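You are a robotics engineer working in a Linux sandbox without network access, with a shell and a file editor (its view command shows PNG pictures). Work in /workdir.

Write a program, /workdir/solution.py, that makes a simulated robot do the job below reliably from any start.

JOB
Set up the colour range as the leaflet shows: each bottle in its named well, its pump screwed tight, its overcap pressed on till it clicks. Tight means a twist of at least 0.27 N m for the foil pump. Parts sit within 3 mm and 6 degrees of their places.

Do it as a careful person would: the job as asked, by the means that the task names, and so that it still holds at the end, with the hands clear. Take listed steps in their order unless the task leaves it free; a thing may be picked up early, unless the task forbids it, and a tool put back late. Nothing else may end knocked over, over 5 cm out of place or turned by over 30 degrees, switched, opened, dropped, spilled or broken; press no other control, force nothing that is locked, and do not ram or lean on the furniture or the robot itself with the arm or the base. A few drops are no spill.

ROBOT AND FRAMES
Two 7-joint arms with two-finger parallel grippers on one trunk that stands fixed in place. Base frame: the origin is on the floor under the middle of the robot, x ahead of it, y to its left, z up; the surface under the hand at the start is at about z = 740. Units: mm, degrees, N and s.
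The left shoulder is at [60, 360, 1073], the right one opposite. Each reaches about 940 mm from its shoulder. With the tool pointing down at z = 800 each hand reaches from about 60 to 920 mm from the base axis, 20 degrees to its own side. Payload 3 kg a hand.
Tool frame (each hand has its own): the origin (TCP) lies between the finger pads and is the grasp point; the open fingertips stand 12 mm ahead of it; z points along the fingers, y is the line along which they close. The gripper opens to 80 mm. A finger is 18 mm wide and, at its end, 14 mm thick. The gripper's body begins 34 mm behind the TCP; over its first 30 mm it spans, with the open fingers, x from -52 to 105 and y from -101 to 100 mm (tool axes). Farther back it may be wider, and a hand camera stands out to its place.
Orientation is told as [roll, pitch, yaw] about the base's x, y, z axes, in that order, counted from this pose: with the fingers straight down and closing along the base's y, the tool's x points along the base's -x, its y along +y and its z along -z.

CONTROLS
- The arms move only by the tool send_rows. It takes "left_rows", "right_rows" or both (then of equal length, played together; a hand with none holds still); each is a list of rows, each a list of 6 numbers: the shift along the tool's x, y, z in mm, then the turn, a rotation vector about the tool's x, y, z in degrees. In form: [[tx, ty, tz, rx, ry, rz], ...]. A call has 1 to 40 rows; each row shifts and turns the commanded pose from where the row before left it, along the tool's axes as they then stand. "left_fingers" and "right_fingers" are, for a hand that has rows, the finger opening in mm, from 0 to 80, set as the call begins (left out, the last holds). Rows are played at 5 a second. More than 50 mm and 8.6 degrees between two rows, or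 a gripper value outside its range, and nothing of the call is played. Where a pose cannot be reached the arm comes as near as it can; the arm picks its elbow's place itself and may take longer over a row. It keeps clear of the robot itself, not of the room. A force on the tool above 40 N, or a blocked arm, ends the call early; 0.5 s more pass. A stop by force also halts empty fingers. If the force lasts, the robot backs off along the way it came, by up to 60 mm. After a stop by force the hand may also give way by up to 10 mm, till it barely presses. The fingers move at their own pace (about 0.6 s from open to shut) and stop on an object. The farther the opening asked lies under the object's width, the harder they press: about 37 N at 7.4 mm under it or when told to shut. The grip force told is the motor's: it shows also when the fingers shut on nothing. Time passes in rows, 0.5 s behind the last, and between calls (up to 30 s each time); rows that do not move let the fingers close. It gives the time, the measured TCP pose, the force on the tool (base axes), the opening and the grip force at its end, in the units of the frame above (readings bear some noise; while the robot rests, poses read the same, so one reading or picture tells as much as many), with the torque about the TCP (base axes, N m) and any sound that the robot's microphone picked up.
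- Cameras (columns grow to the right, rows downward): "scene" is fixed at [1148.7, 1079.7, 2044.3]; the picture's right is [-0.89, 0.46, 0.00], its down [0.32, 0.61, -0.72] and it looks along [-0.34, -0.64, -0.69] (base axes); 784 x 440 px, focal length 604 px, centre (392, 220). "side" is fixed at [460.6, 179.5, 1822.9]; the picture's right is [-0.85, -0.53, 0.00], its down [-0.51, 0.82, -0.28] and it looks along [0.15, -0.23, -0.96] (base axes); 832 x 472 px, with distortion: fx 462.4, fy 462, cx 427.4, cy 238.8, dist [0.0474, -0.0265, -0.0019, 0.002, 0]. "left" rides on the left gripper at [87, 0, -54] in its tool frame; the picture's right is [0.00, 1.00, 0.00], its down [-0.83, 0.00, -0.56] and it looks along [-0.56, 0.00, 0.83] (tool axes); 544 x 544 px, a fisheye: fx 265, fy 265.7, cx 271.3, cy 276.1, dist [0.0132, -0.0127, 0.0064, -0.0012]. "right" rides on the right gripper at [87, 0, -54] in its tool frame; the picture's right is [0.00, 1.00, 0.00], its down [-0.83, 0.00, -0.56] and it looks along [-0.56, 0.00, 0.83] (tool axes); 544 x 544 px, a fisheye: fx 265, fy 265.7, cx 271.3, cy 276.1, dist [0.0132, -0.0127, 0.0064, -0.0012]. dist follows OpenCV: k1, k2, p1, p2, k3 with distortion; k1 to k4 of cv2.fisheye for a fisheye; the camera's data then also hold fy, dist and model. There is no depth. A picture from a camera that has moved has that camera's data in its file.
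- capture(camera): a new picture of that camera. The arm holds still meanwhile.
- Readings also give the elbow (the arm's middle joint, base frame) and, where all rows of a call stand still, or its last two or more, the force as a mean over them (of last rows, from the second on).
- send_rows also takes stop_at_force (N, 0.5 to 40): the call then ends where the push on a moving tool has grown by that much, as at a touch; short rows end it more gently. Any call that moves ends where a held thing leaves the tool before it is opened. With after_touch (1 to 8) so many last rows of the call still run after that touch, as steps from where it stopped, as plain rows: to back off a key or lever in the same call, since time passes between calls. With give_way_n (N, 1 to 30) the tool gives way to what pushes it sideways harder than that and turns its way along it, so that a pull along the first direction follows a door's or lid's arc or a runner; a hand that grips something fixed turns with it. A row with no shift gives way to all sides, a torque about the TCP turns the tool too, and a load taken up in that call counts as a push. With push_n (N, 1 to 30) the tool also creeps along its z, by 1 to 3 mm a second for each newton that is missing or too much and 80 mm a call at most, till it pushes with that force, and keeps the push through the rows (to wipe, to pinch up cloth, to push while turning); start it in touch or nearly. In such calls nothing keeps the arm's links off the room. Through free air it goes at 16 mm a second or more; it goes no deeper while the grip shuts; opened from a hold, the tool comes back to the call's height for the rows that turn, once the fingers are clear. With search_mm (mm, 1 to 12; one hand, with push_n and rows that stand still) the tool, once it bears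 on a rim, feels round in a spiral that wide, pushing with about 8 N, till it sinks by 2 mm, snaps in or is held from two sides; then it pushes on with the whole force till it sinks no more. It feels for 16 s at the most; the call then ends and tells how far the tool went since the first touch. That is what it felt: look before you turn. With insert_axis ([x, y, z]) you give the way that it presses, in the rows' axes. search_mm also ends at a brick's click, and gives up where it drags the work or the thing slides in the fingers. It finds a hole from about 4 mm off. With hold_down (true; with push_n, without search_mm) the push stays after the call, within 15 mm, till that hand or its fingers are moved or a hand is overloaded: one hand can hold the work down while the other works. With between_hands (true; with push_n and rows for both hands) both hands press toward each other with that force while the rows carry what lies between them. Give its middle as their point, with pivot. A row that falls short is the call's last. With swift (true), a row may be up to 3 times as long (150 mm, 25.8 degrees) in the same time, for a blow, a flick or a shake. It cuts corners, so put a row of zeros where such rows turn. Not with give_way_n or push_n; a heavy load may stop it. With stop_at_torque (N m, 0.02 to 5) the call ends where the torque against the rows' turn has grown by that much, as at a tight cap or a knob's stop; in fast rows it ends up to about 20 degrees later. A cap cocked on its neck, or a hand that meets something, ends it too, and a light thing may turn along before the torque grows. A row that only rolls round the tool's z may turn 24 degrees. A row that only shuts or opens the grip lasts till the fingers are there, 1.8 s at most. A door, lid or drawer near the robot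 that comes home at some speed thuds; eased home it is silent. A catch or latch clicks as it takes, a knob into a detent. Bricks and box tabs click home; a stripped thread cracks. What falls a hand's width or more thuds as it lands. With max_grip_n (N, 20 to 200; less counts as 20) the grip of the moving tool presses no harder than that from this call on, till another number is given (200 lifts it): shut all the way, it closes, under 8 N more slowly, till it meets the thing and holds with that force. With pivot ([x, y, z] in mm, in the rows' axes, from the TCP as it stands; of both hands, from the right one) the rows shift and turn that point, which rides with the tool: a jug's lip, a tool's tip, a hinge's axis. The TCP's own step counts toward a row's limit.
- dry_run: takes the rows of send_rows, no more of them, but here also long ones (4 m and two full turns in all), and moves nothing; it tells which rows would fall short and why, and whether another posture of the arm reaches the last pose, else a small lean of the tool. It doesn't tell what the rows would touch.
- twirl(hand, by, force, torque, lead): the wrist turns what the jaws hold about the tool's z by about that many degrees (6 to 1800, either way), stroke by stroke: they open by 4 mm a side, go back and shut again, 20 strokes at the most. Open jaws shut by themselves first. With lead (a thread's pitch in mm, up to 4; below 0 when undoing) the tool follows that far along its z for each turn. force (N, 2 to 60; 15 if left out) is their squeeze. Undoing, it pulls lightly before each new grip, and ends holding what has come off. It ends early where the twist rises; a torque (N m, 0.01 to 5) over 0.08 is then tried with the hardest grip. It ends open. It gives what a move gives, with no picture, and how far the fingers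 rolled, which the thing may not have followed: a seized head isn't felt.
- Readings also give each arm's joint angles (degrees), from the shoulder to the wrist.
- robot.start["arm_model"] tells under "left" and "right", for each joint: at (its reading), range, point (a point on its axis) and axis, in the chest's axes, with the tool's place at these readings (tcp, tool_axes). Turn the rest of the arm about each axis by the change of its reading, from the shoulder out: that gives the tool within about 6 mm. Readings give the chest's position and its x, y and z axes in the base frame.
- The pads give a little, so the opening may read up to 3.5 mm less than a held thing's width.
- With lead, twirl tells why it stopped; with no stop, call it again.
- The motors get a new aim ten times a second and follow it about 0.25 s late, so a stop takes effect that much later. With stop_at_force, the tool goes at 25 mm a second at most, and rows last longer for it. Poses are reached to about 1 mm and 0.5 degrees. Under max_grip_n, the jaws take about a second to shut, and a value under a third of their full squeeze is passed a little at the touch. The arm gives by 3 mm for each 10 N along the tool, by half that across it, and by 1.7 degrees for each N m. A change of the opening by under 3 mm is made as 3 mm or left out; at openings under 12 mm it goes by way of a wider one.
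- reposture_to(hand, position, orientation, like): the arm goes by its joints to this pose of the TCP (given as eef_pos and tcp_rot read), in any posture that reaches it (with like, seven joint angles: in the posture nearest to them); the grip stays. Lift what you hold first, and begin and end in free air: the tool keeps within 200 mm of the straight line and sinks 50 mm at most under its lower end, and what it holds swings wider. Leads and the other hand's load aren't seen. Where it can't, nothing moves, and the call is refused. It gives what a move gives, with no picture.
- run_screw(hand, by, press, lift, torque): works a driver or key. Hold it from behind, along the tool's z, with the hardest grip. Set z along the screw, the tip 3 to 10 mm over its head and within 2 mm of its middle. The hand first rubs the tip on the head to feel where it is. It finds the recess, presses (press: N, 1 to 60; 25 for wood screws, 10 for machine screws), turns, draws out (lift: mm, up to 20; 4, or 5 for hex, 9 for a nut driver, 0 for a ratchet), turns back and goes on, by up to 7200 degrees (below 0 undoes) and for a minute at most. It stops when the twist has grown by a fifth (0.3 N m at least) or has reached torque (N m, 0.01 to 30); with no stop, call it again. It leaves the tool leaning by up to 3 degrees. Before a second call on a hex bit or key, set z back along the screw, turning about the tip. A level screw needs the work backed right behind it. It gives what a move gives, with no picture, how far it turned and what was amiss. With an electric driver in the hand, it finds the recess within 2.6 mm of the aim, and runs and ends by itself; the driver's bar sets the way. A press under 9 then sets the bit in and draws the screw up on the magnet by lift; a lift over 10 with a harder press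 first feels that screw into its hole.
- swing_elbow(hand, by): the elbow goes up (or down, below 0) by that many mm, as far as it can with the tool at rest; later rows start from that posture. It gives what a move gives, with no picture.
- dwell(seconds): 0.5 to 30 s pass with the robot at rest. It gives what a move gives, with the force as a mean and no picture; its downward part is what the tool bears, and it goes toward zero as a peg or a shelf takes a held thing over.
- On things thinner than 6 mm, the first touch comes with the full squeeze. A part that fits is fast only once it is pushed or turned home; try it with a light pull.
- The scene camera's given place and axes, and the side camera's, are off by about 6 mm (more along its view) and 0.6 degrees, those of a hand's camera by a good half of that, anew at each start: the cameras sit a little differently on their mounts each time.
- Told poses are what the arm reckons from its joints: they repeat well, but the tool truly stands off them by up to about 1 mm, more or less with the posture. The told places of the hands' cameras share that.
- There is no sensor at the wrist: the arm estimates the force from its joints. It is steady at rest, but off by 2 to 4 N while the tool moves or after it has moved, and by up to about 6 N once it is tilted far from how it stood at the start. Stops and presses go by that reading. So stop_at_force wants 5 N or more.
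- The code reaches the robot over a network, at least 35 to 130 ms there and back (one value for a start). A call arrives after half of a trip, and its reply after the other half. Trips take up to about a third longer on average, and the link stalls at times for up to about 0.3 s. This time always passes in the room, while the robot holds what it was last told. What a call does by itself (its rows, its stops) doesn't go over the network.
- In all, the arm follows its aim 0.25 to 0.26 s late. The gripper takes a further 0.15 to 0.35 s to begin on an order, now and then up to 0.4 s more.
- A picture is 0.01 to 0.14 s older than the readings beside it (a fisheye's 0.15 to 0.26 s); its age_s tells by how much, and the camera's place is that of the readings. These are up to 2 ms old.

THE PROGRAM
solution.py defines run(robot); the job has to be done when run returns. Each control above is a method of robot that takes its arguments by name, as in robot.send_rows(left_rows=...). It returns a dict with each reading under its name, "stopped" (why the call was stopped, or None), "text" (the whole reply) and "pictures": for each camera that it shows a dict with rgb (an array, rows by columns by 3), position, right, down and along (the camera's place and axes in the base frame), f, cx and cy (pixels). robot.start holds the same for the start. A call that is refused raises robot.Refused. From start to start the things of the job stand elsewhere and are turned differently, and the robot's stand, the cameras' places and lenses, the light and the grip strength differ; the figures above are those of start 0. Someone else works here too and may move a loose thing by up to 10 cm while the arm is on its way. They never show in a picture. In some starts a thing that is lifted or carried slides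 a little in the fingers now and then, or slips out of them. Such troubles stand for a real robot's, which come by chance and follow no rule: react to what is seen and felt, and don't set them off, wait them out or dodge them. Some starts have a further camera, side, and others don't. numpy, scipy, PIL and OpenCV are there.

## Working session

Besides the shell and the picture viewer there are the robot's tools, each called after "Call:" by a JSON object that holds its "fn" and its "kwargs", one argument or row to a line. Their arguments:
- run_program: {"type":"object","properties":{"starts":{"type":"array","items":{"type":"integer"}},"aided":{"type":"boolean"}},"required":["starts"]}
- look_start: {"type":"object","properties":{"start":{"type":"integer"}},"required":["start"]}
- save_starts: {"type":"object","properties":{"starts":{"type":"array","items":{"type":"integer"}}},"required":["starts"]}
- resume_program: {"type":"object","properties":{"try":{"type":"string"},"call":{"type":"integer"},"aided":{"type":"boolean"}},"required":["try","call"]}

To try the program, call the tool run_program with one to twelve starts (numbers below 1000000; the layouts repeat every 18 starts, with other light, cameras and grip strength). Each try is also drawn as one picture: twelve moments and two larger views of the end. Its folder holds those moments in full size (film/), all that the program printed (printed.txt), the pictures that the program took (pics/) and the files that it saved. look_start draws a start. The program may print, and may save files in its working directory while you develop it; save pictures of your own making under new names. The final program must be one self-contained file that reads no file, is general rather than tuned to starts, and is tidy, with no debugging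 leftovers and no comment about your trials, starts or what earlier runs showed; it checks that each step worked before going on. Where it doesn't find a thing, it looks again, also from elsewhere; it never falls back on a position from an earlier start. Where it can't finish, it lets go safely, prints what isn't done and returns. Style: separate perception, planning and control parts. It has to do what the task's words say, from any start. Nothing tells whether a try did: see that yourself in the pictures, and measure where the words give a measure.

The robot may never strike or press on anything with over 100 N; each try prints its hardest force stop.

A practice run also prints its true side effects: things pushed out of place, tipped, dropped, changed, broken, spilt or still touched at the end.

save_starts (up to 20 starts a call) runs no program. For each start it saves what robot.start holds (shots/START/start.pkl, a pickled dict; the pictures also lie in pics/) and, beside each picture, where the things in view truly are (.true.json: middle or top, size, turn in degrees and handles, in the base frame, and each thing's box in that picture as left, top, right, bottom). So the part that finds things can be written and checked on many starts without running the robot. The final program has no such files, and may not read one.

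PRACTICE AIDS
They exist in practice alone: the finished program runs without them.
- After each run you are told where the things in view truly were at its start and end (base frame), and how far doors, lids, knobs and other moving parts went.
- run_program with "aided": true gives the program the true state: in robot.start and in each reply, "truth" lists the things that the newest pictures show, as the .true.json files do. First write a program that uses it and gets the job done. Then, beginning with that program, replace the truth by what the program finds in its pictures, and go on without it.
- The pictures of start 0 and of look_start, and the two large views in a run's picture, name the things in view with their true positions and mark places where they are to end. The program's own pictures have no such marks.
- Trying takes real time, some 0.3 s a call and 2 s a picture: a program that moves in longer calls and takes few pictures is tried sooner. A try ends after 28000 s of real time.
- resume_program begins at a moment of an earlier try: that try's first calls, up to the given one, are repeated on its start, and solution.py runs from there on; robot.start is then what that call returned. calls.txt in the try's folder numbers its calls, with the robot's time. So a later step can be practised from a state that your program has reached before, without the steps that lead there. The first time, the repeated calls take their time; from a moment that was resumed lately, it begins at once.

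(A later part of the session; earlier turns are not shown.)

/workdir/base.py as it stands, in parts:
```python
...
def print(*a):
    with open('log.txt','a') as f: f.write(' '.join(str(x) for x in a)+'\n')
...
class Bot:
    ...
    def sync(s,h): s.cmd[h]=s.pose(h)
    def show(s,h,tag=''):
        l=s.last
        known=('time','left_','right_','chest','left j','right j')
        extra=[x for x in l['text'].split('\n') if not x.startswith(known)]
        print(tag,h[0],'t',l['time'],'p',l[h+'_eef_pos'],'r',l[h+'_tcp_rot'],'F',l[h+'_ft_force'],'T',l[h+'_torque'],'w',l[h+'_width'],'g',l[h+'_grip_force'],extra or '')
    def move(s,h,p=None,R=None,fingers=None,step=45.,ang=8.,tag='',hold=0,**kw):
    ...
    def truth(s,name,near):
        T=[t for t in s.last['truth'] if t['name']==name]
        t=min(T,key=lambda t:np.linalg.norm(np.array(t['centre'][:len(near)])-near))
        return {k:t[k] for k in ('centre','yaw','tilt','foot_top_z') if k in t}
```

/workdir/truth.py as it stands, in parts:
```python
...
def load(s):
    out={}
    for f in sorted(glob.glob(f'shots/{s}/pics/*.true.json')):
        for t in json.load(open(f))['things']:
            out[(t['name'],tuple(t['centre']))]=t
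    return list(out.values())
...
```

View /workdir/start0/pics/000_scene.png

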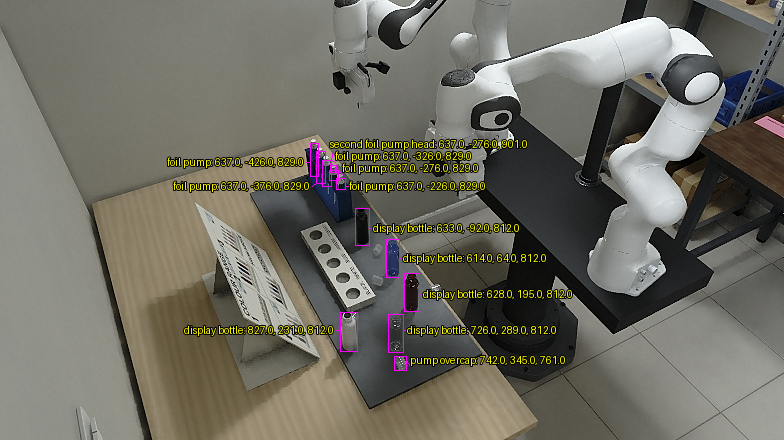

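```bash
cd /workdir && ls v sv/7 runs runs/006_start7 && cat runs/006_start7/calls.txt | head -50 && cat mont.py && cat truth.py && cat fit0.py && cat ex5.py
```

```text
runs:
002_start0
003_start0
003_start1
003_start2
003_start3
003_start4
003_start5
003_start6
003_start7
003_start8
004_start10
004_start11
004_start12
004_start13
004_start14
004_start15
004_start16
004_start17
004_start9
005_start12
005_start7
006_start7
007_start12
008_start7

runs/006_start7:
a0.pkl
a0.png
a1.pkl
a1.png
a2.pkl
a2.png
a3.pkl
a3.png
a4.pkl
a4.png
b0.pkl
b0.png
b1.pkl
b1.png
b2.pkl
b2.png
b3.pkl
b3.png
b4.pkl
b4.png
b5.pkl
b5.png
b6.pkl
b6.png
calls.txt
film
film.png
log.txt
pics
printed.txt
solution.py

sv/7:
L0.pkl
L0.png
L1.pkl
L1.png
L2.pkl
L2.png
L3.pkl
L3.png
L4.pkl
L4.png
L5.pkl
L5.png
L6.pkl
L6.png
L7.pkl
L7.png
L8.pkl
L8.png
R0.pkl
R0.png
R1.pkl
R1.png
R2.pkl
R2.png
R3.pkl
R3.png
calls.txt
film
film.png
pics
printed.txt
solution.py
truth.json
truth_end.json

v:
a.png
b.png
1 2.3 s send_rows
2 4.0 s send_rows
3 6.0 s send_rows
4 6.0 s capture
5 8.3 s send_rows
6 8.4 s capture
7 10.9 s send_rows
8 11.0 s capture
9 12.3 s send_rows
10 14.4 s send_rows
11 14.5 s capture
12 16.8 s send_rows
13 16.8 s capture
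14 18.9 s send_rows
15 20.5 s send_rows
16 23.4 s send_rows
17 25.7 s send_rows
18 28.6 s send_rows
19 28.6 s capture
20 30.8 s send_rows
21 30.8 s capture
22 33.5 s send_rows
23 33.6 s capture
24 36.5 s send_rows
25 36.5 s capture
26 42.3 s send_rows
27 42.3 s capture
28 45.1 s send_rows
29 45.1 s capture
30 73.3 s twirl
31 102.9 s twirl
32 132.2 s twirl
33 132.3 s capture
import sys
from PIL import Image
def mont(files,out,cols=3,scale=1.0,crop=None):
    ims=[Image.open(f).convert('RGB') for f in files]
    if crop: ims=[i.crop(crop) for i in ims]
    if scale!=1: ims=[i.resize((int(i.width*scale),int(i.height*scale)),Image.BICUBIC) for i in ims]
    W=max(i.width for i in ims);H=max(i.height for i in ims)
    o=Image.new('RGB',(W*min(cols,len(ims)),H*((len(ims)+cols-1)//cols)))
    for k,i in enumerate(ims): o.paste(i,((k%cols)*W,(k//cols)*H))
    o.save(out)
if __name__=='__main__':
    import argparse
    a=argparse.ArgumentParser();a.add_argument('f',nargs='+');a.add_argument('-o',default='v/a.png');a.add_argument('-c',type=int,default=3);a.add_argument('-s',type=float,default=1);a.add_argument('-k',default=None)
    a=a.parse_args(); mont(a.f,a.o,a.c,a.s,tuple(map(int,a.k.split(','))) if a.k else None)
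import json,glob,sys,pickle
def load(s):
    out={}
    for f in sorted(glob.glob(f'shots/{s}/pics/*.true.json')):
        for t in json.load(open(f))['things']:
            out[(t['name'],tuple(t['centre']))]=t
    return list(out.values())
if __name__=='__main__':
  for s in sys.argv[1:]:
    d=pickle.load(open(f'shots/{s}/start.pkl','rb'))
    print('== start',s,list(d['pictures']),d['left_eef_pos'],d['right_eef_pos'],d['chest position'], d['pictures']['scene']['position'])
    for t in sorted(load(s),key=lambda t:t['name']):
        print('  ',t['name'],t['centre'],t.get('size'),t.get('yaw'),t.get('tilt'),t.get('foot_top_z'))
from cam import *
from scipy.spatial.transform import Rotation as Rot
from scipy.optimize import least_squares
from scipy.ndimage import map_coordinates, gaussian_filter
import copy
def corrected(c,e):
    d=copy.copy(c); d.pos=c.pos+c.R@e[:3]; d.R=c.R@Rot.from_rotvec(np.radians(e[3:6])).as_matrix(); return d
def plinth(g):
    x,y,z,yaw,pitch,r,xn,xf,yl,yr=g
    P=[];N=[]
    a=np.linspace(0,2*np.pi,24,endpoint=False); u=np.stack([np.cos(a),np.sin(a),0*a],1)
    for i in range(5): P.append(u*r+[0,(2-i)*pitch,0]); N.append(-u)
    t=np.linspace(-150,150,25)
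    P.append(np.stack([0*t+xf,t,0*t],1)); N.append(np.tile([1,0,0],(25,1)))
    P.append(np.stack([0*t+xn,t,0*t],1)); N.append(np.tile([-1,0,0],(25,1)))
    t=np.linspace(-40,25,8)
    P.append(np.stack([t,0*t+yl,0*t],1)); N.append(np.tile([0,1,0],(8,1)))
    P.append(np.stack([t,0*t+yr,0*t],1)); N.append(np.tile([0,-1,0],(8,1)))
    R=Rot.from_euler('z',yaw,degrees=True).as_matrix()
    return np.vstack(P)@R.T+[x,y,z],np.vstack(N)@R.T
def search(c,g,P,N,rad):
    uv=c.proj(P); T=np.cross(N,[0,0,1.]); t=c.proj(P+0.5*T)-uv; n=np.stack([t[:,1],-t[:,0]],1); n/=np.linalg.norm(n,axis=1,keepdims=True)
    n*=np.sign(((c.proj(P+0.5*N)-uv)*n).sum(1))[:,None]
    s=np.arange(-rad-1,rad+1.01,0.5)
    q=uv[:,None]+n[:,None]*s[None,:,None]
    v=map_coordinates(g,[q[...,1],q[...,0]],order=1,mode='nearest')
    d=-(v[:,2:]-v[:,:-2]); k=d[:,1:-1].argmax(1)+1; i=np.arange(len(P))
    a,b,e=d[i,k-1],d[i,k],d[i,k+1]; off=s[k+1]+0.5*np.clip(0.5*(a-e)/np.minimum(a-2*b+e,-1e-6),-1,1)
    ok=(b>4)&(np.hypot(uv[:,0]-272,uv[:,1]-272)<275)&(uv[:,1]>5)&(uv[:,1]<335)
    return uv+n*off[:,None],n,ok
def fit(cams,hands,g0):
    gs=[gaussian_filter(c.rgb.astype(float).mean(2),0.7) for c in cams]
    x=np.r_[g0,np.zeros(12)]
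    for rad in (10,6,3,2):
        P,N=plinth(x[:10]); M=[search(corrected(c,x[10+6*h:16+6*h]),g,P,N,rad) for c,g,h in zip(cams,gs,hands)]
        def res(x):
            P,N=plinth(x[:10]); o=[]
            for c,h,(q,n,ok) in zip(cams,hands,M): o.append(((corrected(c,x[10+6*h:16+6*h]).proj(P)-q)*n).sum(1)[ok])
            return np.concatenate(o+[x[10:]/np.tile([3,3,3,.4,.4,.4],2)*0.5])
        r=least_squares(res,x,loss='soft_l1' if rad>3 else 'cauchy',f_scale=0.5); x=r.x
    P,N=plinth(x[:10])
    per=[round(float(np.median(np.abs(((corrected(c,x[10+6*h:16+6*h]).proj(P)-q)*n).sum(1)[ok]))),2) for c,h,(q,n,ok) in zip(cams,hands,M)]
    return x,per
if __name__=='__main__':
  np.set_printoptions(precision=2,suppress=True,linewidth=200)
  for s,rx in ((7,487),(12,537)):
    for hs in (['left'],['right'],['left','right']):
        cams=[Cam(loadpic(f'runs/005_start{s}/{h}{i}.pkl')) for h in hs for i in range(8)]
        hands=[int(h=='right') for h in hs for i in range(8)]
        x,per=fit(cams,hands,[rx+113,-29,778,0,62.5,19.5,-49,34,161,-161]); print(s,hs,x[:10],x[10:16],x[16:]); 
    print(per)
def run(robot):
    b=Bot(robot)
    b.move('left',[560,130,1100],[0,0,0],fingers=40)
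    b.move('right',[560,-130,1130],[0,-45,90],hold=4); b.snap('right','g0')
    b.move('left',[560,130,1100],[0,0,-90],hold=4); b.snap('right','g1')
    b.move('left',[560,130,1100],[0,0,90],hold=4); b.snap('right','g2')
    b.move('left',[560,30,1130],[0,0,90],hold=4); b.snap('right','g3')
    b.move('left',[560,130,1100],[0,0,0],hold=4)
    b.move('left',[560,70,1120],[0,0,0],hold=4); b.snap('right','g4')
    b.move('right',[560,-300,1200],[0,-45,90],hold=4); b.snap('right','g5')
```

```bash
cd /workdir && python -c "
import json
t=json.load(open('sv/7/truth.json'))
print(json.dumps(t)[:3500])
"; cat runs/006_start7/log.txt | cut -c1-220 | head -60
```

```text
[{"name": "display bottle", "centre": [478.0, 131.0, 812.0], "size": [38.0, 38.0, 125.0], "yaw": -11.0, "tilt": 0, "foot_top_z": [750.0, 875.0]}, {"name": "display bottle", "centre": [699.0, 346.0, 812.0], "size": [38.0, 38.0, 125.0], "yaw": -84.0, "tilt": 0, "foot_top_z": [750.0, 875.0]}, {"name": "display bottle", "centre": [504.0, 276.0, 812.0], "size": [38.0, 38.0, 125.0], "yaw": 12.0, "tilt": 0, "foot_top_z": [750.0, 875.0]}, {"name": "display bottle", "centre": [481.0, 68.0, 812.0], "size": [38.0, 38.0, 125.0], "yaw": -154.0, "tilt": 0, "foot_top_z": [750.0, 875.0]}, {"name": "display bottle", "centre": [547.0, 397.0, 812.0], "size": [38.0, 38.0, 125.0], "yaw": 66.0, "tilt": 0, "foot_top_z": [750.0, 875.0]}, {"name": "foil pump", "centre": [487.0, -226.0, 829.0], "size": [27.0, 27.0, 132.0], "yaw": -90.0, "tilt": 0, "foot_top_z": [763.0, 895.0]}, {"name": "pump overcap", "centre": [425.0, 87.0, 761.0], "size": [23.0, 23.0, 28.0], "yaw": 25.0, "tilt": 90, "foot_top_z": [750.0, 773.0]}, {"name": "foil pump", "centre": [487.0, -276.0, 829.0], "size": [27.0, 27.0, 132.0], "yaw": -90.0, "tilt": 0, "foot_top_z":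 [763.0, 895.0]}, {"name": "pump overcap", "centre": [691.0, 135.0, 761.0], "size": [23.0, 23.0, 28.0], "yaw": -172.0, "tilt": 90, "foot_top_z": [750.0, 773.0]}, {"name": "foil pump", "centre": [487.0, -326.0, 829.0], "size": [27.0, 27.0, 132.0], "yaw": -90.0, "tilt": 0, "foot_top_z": [763.0, 895.0]}, {"name": "pump overcap", "centre": [645.0, 197.0, 761.0], "size": [23.0, 23.0, 28.0], "yaw": -85.0, "tilt": 90, "foot_top_z": [750.0, 773.0]}, {"name": "foil pump", "centre": [487.0, -376.0, 829.0], "size": [27.0, 27.0, 132.0], "yaw": -90.0, "tilt": 0, "foot_top_z": [763.0, 895.0]}, {"name": "pump overcap", "centre": [447.0, 9.0, 761.0], "size": [23.0, 23.0, 28.0], "yaw": -64.0, "tilt": 90, "foot_top_z": [750.0, 773.0]}, {"name": "foil pump", "centre": [487.0, -426.0, 829.0], "size": [27.0, 27.0, 132.0], "yaw": -90.0, "tilt": 0, "foot_top_z": [763.0, 895.0]}, {"name": "pump overcap", "centre": [474.0, -117.0, 761.0], "size": [23.0, 23.0, 28.0], "yaw": 27.0, "tilt": 90, "foot_top_z": [750.0, 773.0]}, {"name": "second foil pump head", "centre": [487.0, -276.0, 901.0], "handles": [[487.0, -276.0, 909.0]], "moves": "slides", "axis": [0.0, 0.0, -1.0], "now": -0.0, "shut_open": [0.0, 5.0]}]
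 r t 2.3 p [450.8, -399.2, 1100.1] r [0.0, 0.1, 0.0] F [-2.1, 0.1, 0.6] T [-0.01, -0.09, -0.02] w 80.0 g 0.0 
 l t 4.0 p [478.0, 130.4, 959.8] r [0.1, 0.0, 0.0] F [0.9, 0.1, 1.6] T [-0.15, 0.13, 0.16] w 50.0 g 0.1 
 l t 6.0 p [477.7, 131.0, 868.3] r [0.0, 0.0, 0.0] F [2.0, 0.4, 1.4] T [0.21, -0.01, 0.14] w 50.0 g 0.1 
grip l t 8.3 p [477.9, 131.0, 868.9] r [0.0, 0.0, 0.0] F [1.3, 0.4, 3.4] T [0.12, 0.01, 0.12] w 22.2 g 42.9 
 l t 10.9 p [477.7, 130.9, 1010.7] r [0.0, 0.0, 0.0] F [1.6, 0.4, -0.1] T [0.16, 0.03, -0.08] w 22.2 g 43.1 
{'centre': [477.0, 131.0, 954.0], 'yaw': -11.0, 'tilt': 0, 'foot_top_z': [891.0, 1016.0]}
 l t 12.3 p [604.0, 98.8, 1011.1] r [0.0, 0.0, 0.0] F [1.1, -0.2, 1.0] T [0.21, 0.05, 0.1] w 22.2 g 43.6 
 l t 14.4 p [604.5, 98.4, 900.6] r [0.0, 0.0, 0.0] F [1.7, 1.1, -0.3] T [0.07, -0.03, 0.07] w 22.1 g 43.3 
{'centre': [604.0, 98.0, 844.0], 'yaw': -11.0, 'tilt': 0, 'foot_top_z': [781.0, 906.0]}
down l t 16.8 p [603.9, 98.1, 877.1] r [0.0, -0.1, 0.0] F [2.3, 1.8, 1.8] T [-0.25, 0.03, -0.13] w 22.1 g 42.7 ["stopped in row 8 (left hand): the force on the tool changed by as much as was asked; the commanded pose now
{'centre': [604.0, 98.0, 820.0], 'yaw': -11.0, 'tilt': 0, 'foot_top_z': [758.0, 883.0]}
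 l t 18.9 p [604.0, 98.1, 877.1] r [0.0, -0.1, 0.0] F [1.8, 1.9, 1.5] T [-0.24, 0.07, -0.13] w 45.1 g 0.1 
 l t 20.5 p [604.2, 99.3, 1000.2] r [0.0, -0.1, 0.0] F [1.8, 1.1, 1.4] T [0.03, 0.1, 0.1] w 45.1 g 0.1 
 l t 23.4 p [501.1, 399.8, 1099.9] r [0.0, -0.1, 0.0] F [0.2, 1.5, -0.1] T [-0.13, -0.02, 0.18] w 45.1 g 0.0 
 r t 25.7 p [486.6, -227.0, 1000.3] r [0.0, 0.1, 0.0] F [-1.7, 1.8, -1.8] T [-0.18, -0.2, 0.0] w 45.0 g 0.1 
 r t 28.6 p [486.7, -225.4, 880.4] r [0.0, 0.1, 0.0] F [-1.2, 1.9, 0.8] T [-0.19, -0.08, 0.05] w 45.0 g 0.1 
grip r t 30.8 p [486.7, -225.5, 880.4] r [0.0, 0.1, 0.0] F [-1.1, 1.8, 0.8] T [-0.19, -0.08, 0.04] w 26.5 g 42.9 
 r t 33.5 p [486.4, -225.9, 1020.4] r [0.0, 0.1, 0.0] F [-0.9, 0.5, -0.3] T [-0.15, -0.05, 0.01] w 26.5 g 43.4 
{'centre': [487.0, -226.0, 969.0], 'yaw': -90.0, 'tilt': 0, 'foot_top_z': [903.0, 1035.0]}
 r t 36.5 p [602.5, 98.5, 1019.9] r [0.0, 0.1, 0.1] F [-1.0, 0.6, -0.3] T [0.07, -0.11, -0.08] w 26.5 g 42.5 
{'centre': [603.0, 98.0, 969.0], 'yaw': -90.0, 'tilt': 0, 'foot_top_z': [903.0, 1035.0]}
 r t 42.3 p [603.0, 98.4, 909.4] r [0.0, 0.1, 0.1] F [-0.3, 1.6, 0.2] T [-0.18, 0.03, 0.0] w 26.5 g 42.7 
{'centre': [604.0, 98.0, 858.0], 'yaw': -90.0, 'tilt': 0, 'foot_top_z': [792.0, 924.0]}
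down r t 45.1 p [603.2, 98.9, 897.1] r [0.0, 0.1, 0.1] F [-2.5, -0.5, -0.5] T [0.16, -0.23, -0.1] w 26.5 g 43.1 ["stopped in row 10 (right hand): the force on the tool changed by as much as was asked; the commanded pose 
{'centre': [604.0, 99.0, 846.0], 'yaw': -90.0, 'tilt': 0, 'foot_top_z': [780.0, 912.0]} {'centre': [604.0, 98.0, 820.0], 'yaw': -11.0, 'tilt': 0, 'foot_top_z': [758.0, 883.0]}
twirl r t 73.3 p [602.2, 98.9, 896.1] r [0.1, 0.0, 0.1] F [-0.9, 0.1, 0.1] T [-0.01, 0.07, -0.08] w 41.5 g 0.1 ['fingers rolled: 360.0', 'strokes: 3']
{'centre': [604.0, 98.0, 835.0], 'yaw': -89.0, 'tilt': 0, 'foot_top_z': [769.0, 901.0]} {'centre': [604.0, 98.0, 820.0], 'yaw': -89.0, 'tilt': 0, 'foot_top_z': [758.0, 883.0]}
twirl r t 102.9 p [602.7, 98.4, 895.0] r [0.6, 0.2, -0.3] F [-2.0, 0.0, 0.7] T [0.04, -0.23, -0.06] w 41.6 g 0.1 ['fingers rolled: 360.0', 'strokes: 3']
{'centre': [605.0, 97.0, 835.0], 'yaw': -89.0, 'tilt': 0, 'foot_top_z': [769.0, 901.0]} {'centre': [605.0, 97.0, 820.0], 'yaw': -21.0, 'tilt': 0, 'foot_top_z': [758.0, 883.0]}
twirl r t 132.2 p [603.0, 97.5, 894.2] r [0.9, 0.2, 0.0] F [-1.5, -0.3, -0.3] T [-0.04, -0.14, -0.1] w 41.7 g 0.0 ['fingers rolled: 360.0', 'strokes: 3']
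{'centre': [604.0, 98.0, 834.0], 'yaw': -88.0, 'tilt': 0, 'foot_top_z': [768.0, 900.0]} {'centre': [604.0, 98.0, 820.0], 'yaw': 29.0, 'tilt': 0, 'foot_top_z': [758.0, 883.0]}
```

```bash
cd /workdir && python mont.py runs/006_start7/b1.png runs/006_start7/b3.png runs/006_start7/b5.png sv/7/L3.png sv/7/L8.png sv/7/R1.png -o v/a.png -c 3 && cut -c1-200 runs/008_start7/log.txt | head -70
```

```text
 r t 47.1 p [603.2, 98.9, 896.9] r [0.0, 0.1, 0.1] F [-2.5, -0.6, -0.9] T [0.14, -0.24, -0.11] w 33.5 g 0.0 
dwell r t 48.6 p [603.1, 98.9, 896.9] r [0.0, 0.1, 0.1] F [-2.5, -0.5, -0.8] T [0.14, -0.24, -0.12] w 33.5 g 0.1 
   pump [603.0, 94.0, 845.0] -90.0 8 bottle [604.0, 98.0, 820.0] -11.0 0 rel 79.0
 r t 52.8 p [604.1, 98.6, 886.3] r [-0.2, -0.1, 119.8] F [-2.2, 0.5, -1.9] T [0.04, -0.24, 0.02] w 33.5 g 0.0 
   pump [604.0, 98.0, 835.0] -82.0 0 bottle [604.0, 98.0, 820.0] -11.0 0 rel 71.0
grip r t 54.8 p [604.0, 98.7, 886.4] r [-0.2, -0.1, 119.8] F [-2.0, 0.6, -1.7] T [0.03, -0.25, 0.0] w 26.3 g 43.3 
   pump [604.0, 98.0, 835.0] -82.0 1 bottle [604.0, 98.0, 820.0] -11.0 0 rel 71.0
 r t 56.5 p [605.6, 100.3, 885.6] r [-0.1, 0.1, 80.1] F [-5.3, -0.6, 25.5] T [-0.48, 0.11, -0.09] w 26.3 g 43.2 
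   pump [606.0, 100.0, 835.0] -121.0 1 bottle [606.0, 100.0, 820.0] -13.0 1 rel 108.0
 r t 58.3 p [606.4, 100.4, 885.0] r [-0.3, -0.4, 40.1] F [-4.7, -2.3, 27.9] T [-0.16, -0.14, 0.22] w 26.3 g 43.3 
   pump [607.0, 100.0, 834.0] -161.0 1 bottle [606.0, 100.0, 820.0] -14.0 1 rel 147.0
 r t 60.0 p [607.1, 99.8, 884.6] r [-0.1, -0.8, 0.1] F [-3.5, -2.1, 29.8] T [-0.45, -0.09, 0.18] w 26.2 g 43.1 
   pump [607.0, 99.0, 834.0] 159.0 1 bottle [607.0, 99.0, 820.0] -14.0 1 rel 187.0
 r t 61.8 p [606.6, 99.0, 884.2] r [-0.1, -0.7, -40.1] F [-3.6, -6.1, 27.3] T [-0.42, -0.08, 0.13] w 26.2 g 43.3 
   pump [607.0, 99.0, 834.0] 119.0 1 bottle [607.0, 99.0, 820.0] -15.0 1 rel 226.0
 r t 63.5 p [605.6, 99.9, 883.6] r [0.0, -0.2, -80.2] F [-4.0, -2.0, 30.2] T [-0.44, 0.54, -0.01] w 26.2 g 43.2 
   pump [606.0, 99.0, 833.0] 79.0 0 bottle [606.0, 99.0, 820.0] -15.0 0 rel 266.0
 r t 65.0 p [607.2, 97.4, 884.0] r [-0.8, 0.5, -104.8] F [-2.5, -0.3, 4.8] T [0.06, 0.28, 0.03] w 26.1 g 43.3 ['right hand out of reach, approached as far as the arm can: row 4 (row 4: joint 7 at its 
   pump [607.0, 98.0, 833.0] 55.0 1 bottle [607.0, 98.0, 821.0] -15.0 1 rel 290.0
 r t 67.5 p [607.2, 97.4, 884.1] r [-0.8, 0.5, -104.7] F [-0.5, 1.3, 1.0] T [0.02, 0.14, 0.03] w 34.1 g 0.0 ['stops so far: 1, the hardest at 68 N']
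   pump [606.0, 99.0, 833.0] 55.0 0 bottle [606.0, 99.0, 820.0] -16.0 0 rel 289.0
 r t 71.6 p [603.8, 98.8, 883.6] r [-0.1, -0.8, 135.5] F [-2.0, -0.3, 2.2] T [0.04, -0.12, 0.04] w 34.1 g 0.0 ['stops so far: 1, the hardest at 68 N']
grip r t 73.6 p [603.9, 98.8, 883.6] r [-0.1, -0.8, 135.5] F [-2.0, -0.2, 2.2] T [0.03, -0.12, 0.04] w 26.9 g 43.1 ['stops so far: 1, the hardest at 68 N']
   pump [605.0, 98.0, 833.0] 55.0 0 bottle [605.0, 98.0, 820.0] -16.0 0 rel 289.0
 r t 75.3 p [605.7, 99.7, 882.3] r [-0.1, -0.9, 95.4] F [-1.5, -3.1, 25.4] T [-0.26, 0.18, 0.01] w 26.9 g 42.7 ['stops so far: 1, the hardest at 68 N']
   pump [606.0, 99.0, 833.0] 15.0 0 bottle [606.0, 99.0, 820.0] -18.0 0 rel 327.0
 r t 77.1 p [606.5, 99.8, 882.0] r [0.3, -1.1, 55.5] F [-1.3, 0.1, 27.8] T [-0.18, -0.13, 0.11] w 26.9 g 43.0 ['stops so far: 1, the hardest at 68 N']
   pump [606.0, 99.0, 832.0] -25.0 0 bottle [606.0, 99.0, 820.0] -19.0 0 rel 6.0
 r t 78.8 p [607.3, 99.3, 881.5] r [0.6, -0.8, 15.4] F [-2.4, -1.8, 27.5] T [-0.34, -0.35, 0.02] w 26.9 g 42.9 ['stops so far: 1, the hardest at 68 N']
   pump [606.0, 99.0, 832.0] -65.0 1 bottle [606.0, 99.0, 820.0] -20.0 1 rel 45.0
 r t 80.6 p [607.4, 98.6, 881.0] r [0.6, -0.1, -24.6] F [-1.4, -3.5, 27.3] T [-0.48, -0.23, 0.1] w 26.9 g 43.2 ['stops so far: 1, the hardest at 68 N']
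   pump [606.0, 99.0, 832.0] -105.0 1 bottle [606.0, 99.0, 820.0] -21.0 1 rel 84.0
 r t 82.3 p [606.4, 99.0, 880.4] r [0.4, 0.3, -64.6] F [-2.4, -3.2, 27.2] T [-0.39, 0.1, 0.02] w 26.8 g 42.7 ['stops so far: 1, the hardest at 68 N']
   pump [606.0, 100.0, 831.0] -144.0 1 bottle [606.0, 99.0, 820.0] -22.0 1 rel 122.0
 r t 84.1 p [606.2, 99.0, 879.9] r [-0.2, 0.9, -104.6] F [-1.6, -3.0, 26.8] T [-0.04, -0.21, -0.03] w 26.8 g 43.2 ['stops so far: 1, the hardest at 68 N']
   pump [606.0, 100.0, 831.0] 176.0 1 bottle [606.0, 99.0, 820.0] -23.0 1 rel 161.0
 r t 86.8 p [606.3, 98.8, 880.5] r [-0.1, 0.9, -104.6] F [-1.4, -0.3, 1.5] T [-0.03, -0.15, -0.03] w 33.8 g 0.0 ['stops so far: 1, the hardest at 68 N']
   pump [606.0, 99.0, 831.0] 176.0 0 bottle [606.0, 99.0, 820.0] -23.0 0 rel 161.0
 r t 90.9 p [602.5, 97.4, 878.7] r [-0.5, -0.8, 135.5] F [-0.1, 2.5, 5.2] T [-0.21, -0.05, -0.04] w 33.8 g 0.0 ['stops so far: 1, the hardest at 68 N']
grip r t 92.8 p [602.6, 97.4, 878.7] r [-0.7, -0.7, 135.7] F [-0.1, 2.4, 5.5] T [-0.27, -0.03, 0.01] w 27.3 g 42.7 ['stops so far: 1, the hardest at 68 N']
   pump [604.0, 98.0, 833.0] 47.0 1 bottle [604.0, 98.0, 821.0] -19.0 1 rel 294.0
 r t 94.6 p [604.0, 98.9, 877.5] r [-0.1, -1.0, 95.7] F [-4.3, -1.1, 26.2] T [-0.39, -0.04, 0.04] w 27.3 g 42.6 ['stops so far: 1, the hardest at 68 N']
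   pump [605.0, 99.0, 833.0] 7.0 1 bottle [605.0, 99.0, 820.0] -20.0 0 rel 333.0
 r t 96.3 p [604.7, 99.1, 877.4] r [0.4, -1.0, 55.7] F [-2.4, -1.1, 28.2] T [-0.24, -0.22, 0.01] w 27.3 g 42.9 ['stops so far: 1, the hardest at 68 N']
   pump [606.0, 99.0, 832.0] -33.0 0 bottle [606.0, 99.0, 820.0] -21.0 0 rel 12.0
 r t 98.1 p [605.6, 98.6, 876.9] r [0.9, -0.5, 15.6] F [-1.5, -2.2, 29.6] T [-0.05, -0.25, 0.05] w 27.3 g 43.5 ['stops so far: 1, the hardest at 68 N']
   pump [606.0, 99.0, 832.0] -73.0 1 bottle [606.0, 99.0, 820.0] -22.0 1 rel 51.0
 r t 99.8 p [605.7, 98.4, 876.6] r [0.7, -0.1, -24.3] F [-1.3, -2.2, 28.3] T [-0.3, -0.22, 0.14] w 27.3 g 43.5 ['stops so far: 1, the hardest at 68 N']
   pump [606.0, 99.0, 831.0] -113.0 1 bottle [606.0, 99.0, 820.0] -23.0 1 rel 90.0
 r t 101.6 p [605.3, 98.3, 876.3] r [0.5, 0.2, -64.4] F [-0.2, -3.6, 26.2] T [-0.42, 0.0, 0.09] w 27.3 g 42.5 ['stops so far: 1, the hardest at 68 N']
   pump [606.0, 99.0, 831.0] -153.0 1 bottle [606.0, 99.0, 820.0] -24.0 1 rel 129.0
 r t 103.3 p [605.0, 97.9, 876.0] r [0.1, 0.7, -104.4] F [-1.9, -2.4, 27.1] T [-0.29, -0.09, 0.1] w 27.3 g 42.9 ['stops so far: 1, the hardest at 68 N']
   pump [605.0, 98.0, 831.0] 167.0 1 bottle [605.0, 99.0, 820.0] -26.0 1 rel 167.0
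 r t 106.2 p [605.2, 97.2, 876.8] r [0.0, 0.7, -104.4] F [-1.4, 0.3, 1.1] T [-0.04, -0.11, 0.02] w 34.3 g 0.1 ['stops so far: 1, the hardest at 68 N']
   pump [605.0, 100.0, 831.0] 167.0 1 bottle [605.0, 100.0, 821.0] -26.0 1 rel 167.0
 r t 110.3 p [603.2, 96.6, 876.6] r [-0.5, -0.7, 135.4] F [-1.4, 2.0, 9.7] T [0.05, -0.08, -0.12] w 34.3 g 0.1 ['stops so far: 1, the hardest at 68 N']
grip r t 112.2 p [603.6, 96.9, 876.7] r [-0.4, -0.7, 135.5] F [-1.6, 1.5, 9.8] T [0.07, -0.08, -0.13] w 27.0 g 43.2 ['stops so far: 1, the hardest at 68 N']
   pump [605.0, 97.0, 834.0] 38.0 2 bottle [605.0, 97.0, 821.0] -19.0 1 rel 303.0
```

View /workdir/v/a.png

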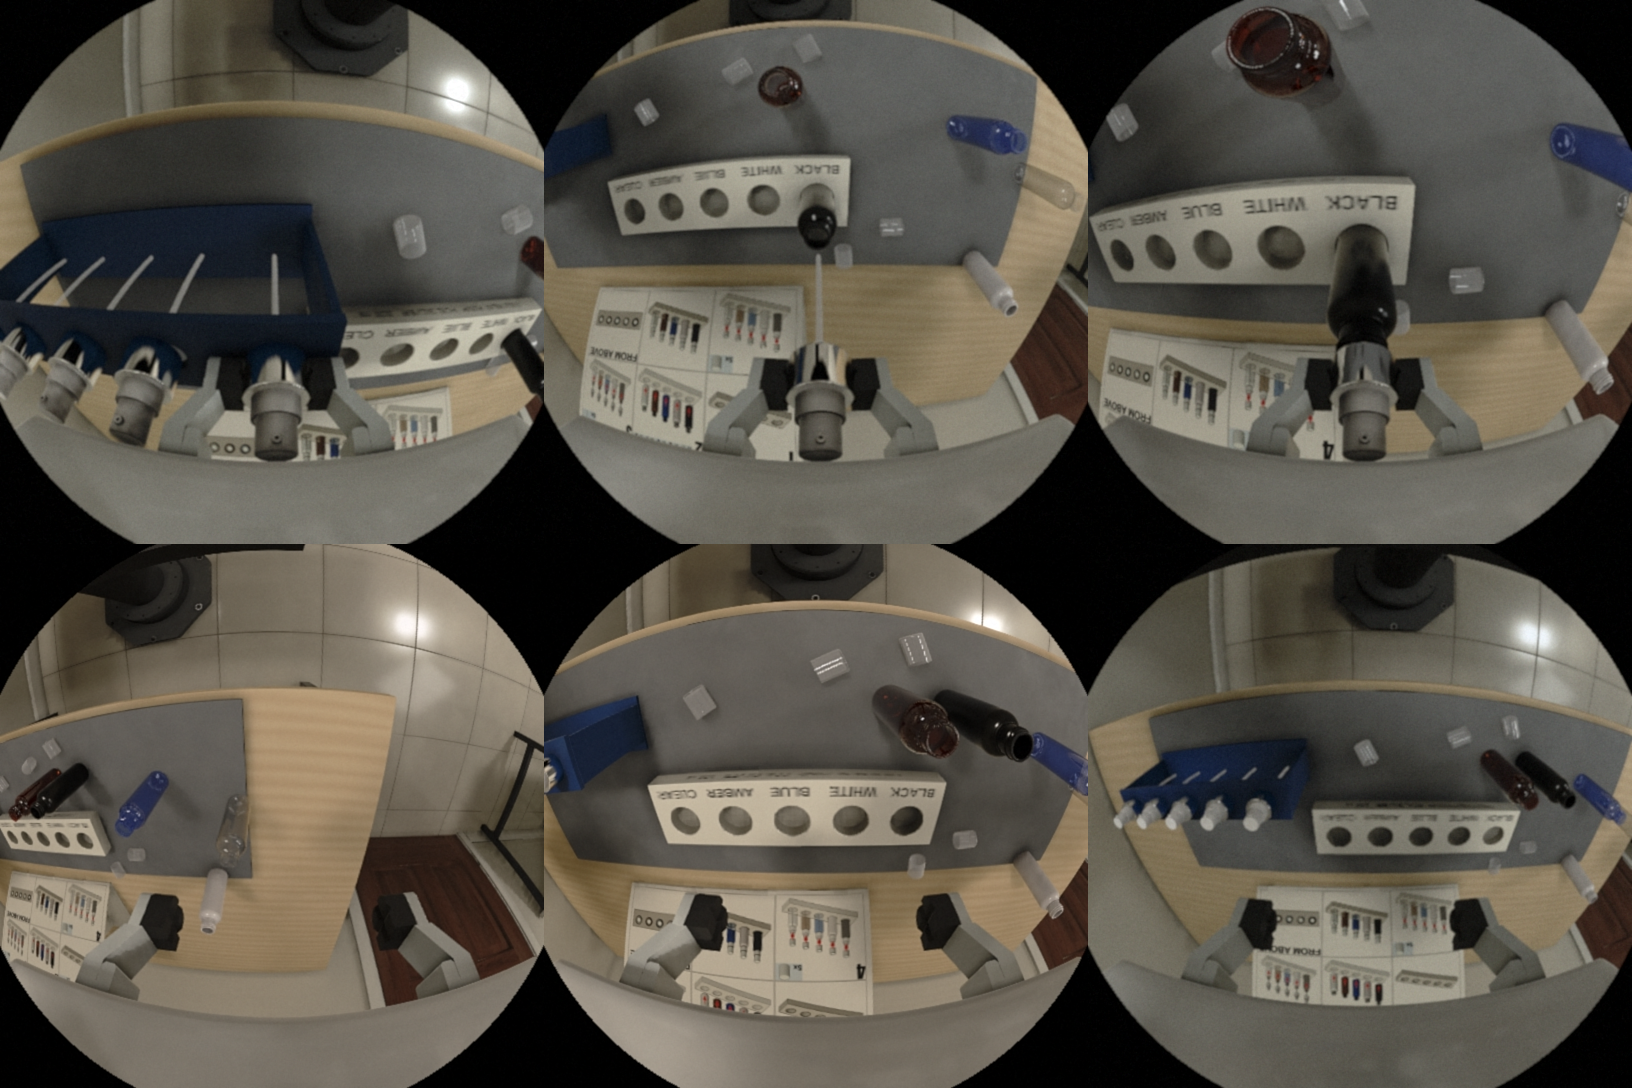

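```bash
cd /workdir && cat > ex7.py <<'EOF'
def run(robot):
    b=Bot(robot); W=np.array([604,98.5])
    def st():
        p=b.truth('foil pump',W); q=b.truth('display bottle',W); print('      pump',p['centre'],p['yaw'],p['tilt'],'bottle',q['centre'],q['yaw'],q['tilt'],'rel',(q['yaw']-p['yaw'])%360); return p['centre'][2]
    b.move('right',fingers=34,hold=4)
    b.move('right',[*W,890],[0,0,180-30],step=5,hold=2); z=st()
    for k in range(6):
      b.move('right',[*W,z+55],[0,0,150],hold=3); b.move('right',fingers=0,hold=4,tag='grip'); st()
      for i in range(5):
        b.last=robot.send_rows(right_rows=[[0,0,0,0,0,8]]*6+[[0]*6]*2,push_n=28,stop_at_torque=0.6); b.show('right'); z=st()
        if b.last['stopped']: break
      b.sync('right'); b.move('right',fingers=36,hold=4); st()
      p,R=b.cmd['right']; b.move('right',[*W,z+60])
      b.last=robot.send_rows(right_rows=[[0,0,0,0,0,-24]]*(2*i+2)); b.sync('right')
EOF
cat base.py ex7.py > solution.py
```

```text
(no output)
```

Call:
{"fn": "resume_program", "kwargs": {
  "try": "006_start7",
  "call": 29,
  "aided": true
}}

```text
start 7: the program ran to its end; ended at 185 s after 62 calls; force stops 0; side effects: range pump head is still touched; picture: runs/009_start7/film.png
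truly, at the start (base frame, mm): display bottle middle [478.0, 131.0, 812.0], turned -11.0 degrees; display bottle middle [699.0, 346.0, 812.0], turned -84.0 degrees; display bottle middle [504.0, 276.0, 812.0], turned 12.0 degrees; display bottle middle [481.0, 68.0, 812.0], turned -154.0 degrees; display bottle middle [547.0, 397.0, 812.0], turned 66.0 degrees; foil pump middle [487.0, -226.0, 829.0], turned -90.0 degrees; pump overcap middle [425.0, 87.0, 761.0], turned 25.0 degrees; foil pump middle [487.0, -276.0, 829.0], turned -90.0 degrees; pump overcap middle [691.0, 135.0, 761.0], turned -172.0 degrees; foil pump middle [487.0, -326.0, 829.0], turned -90.0 degrees; pump overcap middle [645.0, 197.0, 761.0], turned -85.0 degrees; foil pump middle [487.0, -376.0, 829.0], turned -90.0 degrees; pump overcap middle [447.0, 9.0, 761.0], turned -64.0 degrees; foil pump middle [487.0, -426.0, 829.0], turned -90.0 degrees; pump overcap middle [474.0, -117.0, 761.0], turned 27.0 degrees; second foil pump head middle [487.0, -276.0, 901.0], slid to -0.0 (shut 0.0, open 5.0)
truly, at the end (base frame, mm): display bottle middle [602.0, 100.0, 821.0], turned -51.0 degrees; display bottle middle [699.0, 346.0, 812.0], turned -84.0 degrees; display bottle middle [504.0, 276.0, 812.0], turned 12.0 degrees; display bottle middle [481.0, 68.0, 812.0], turned -154.0 degrees; display bottle middle [547.0, 397.0, 812.0], turned 66.0 degrees; foil pump middle [602.0, 100.0, 831.0], turned 59.0 degrees; pump overcap middle [425.0, 87.0, 761.0], turned 25.0 degrees; foil pump middle [486.0, -282.0, 829.0], turned -86.0 degrees; pump overcap middle [691.0, 135.0, 761.0], turned -172.0 degrees; foil pump middle [487.0, -326.0, 829.0], turned -90.0 degrees; pump overcap middle [645.0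, 197.0, 761.0], turned -85.0 degrees; foil pump middle [487.0, -376.0, 829.0], turned -90.0 degrees; pump overcap middle [447.0, 9.0, 761.0], turned -64.0 degrees; foil pump middle [487.0, -426.0, 829.0], turned -90.0 degrees; pump overcap middle [474.0, -117.0, 761.0], turned 27.0 degrees; first foil pump head middle [596.0, 101.0, 903.0], slid to 0.0 (shut 0.0, open 5.0)
truly, parts that move: second foil pump head slides from 0 (shut) to 5 (open) mm: -0 at the start, -0 to -0 on the way, -0 at the end; first foil pump head slides from 0 (shut) to 5 (open) mm: -0 at the start, -0 to 0.8 on the way, 0 at the end
```

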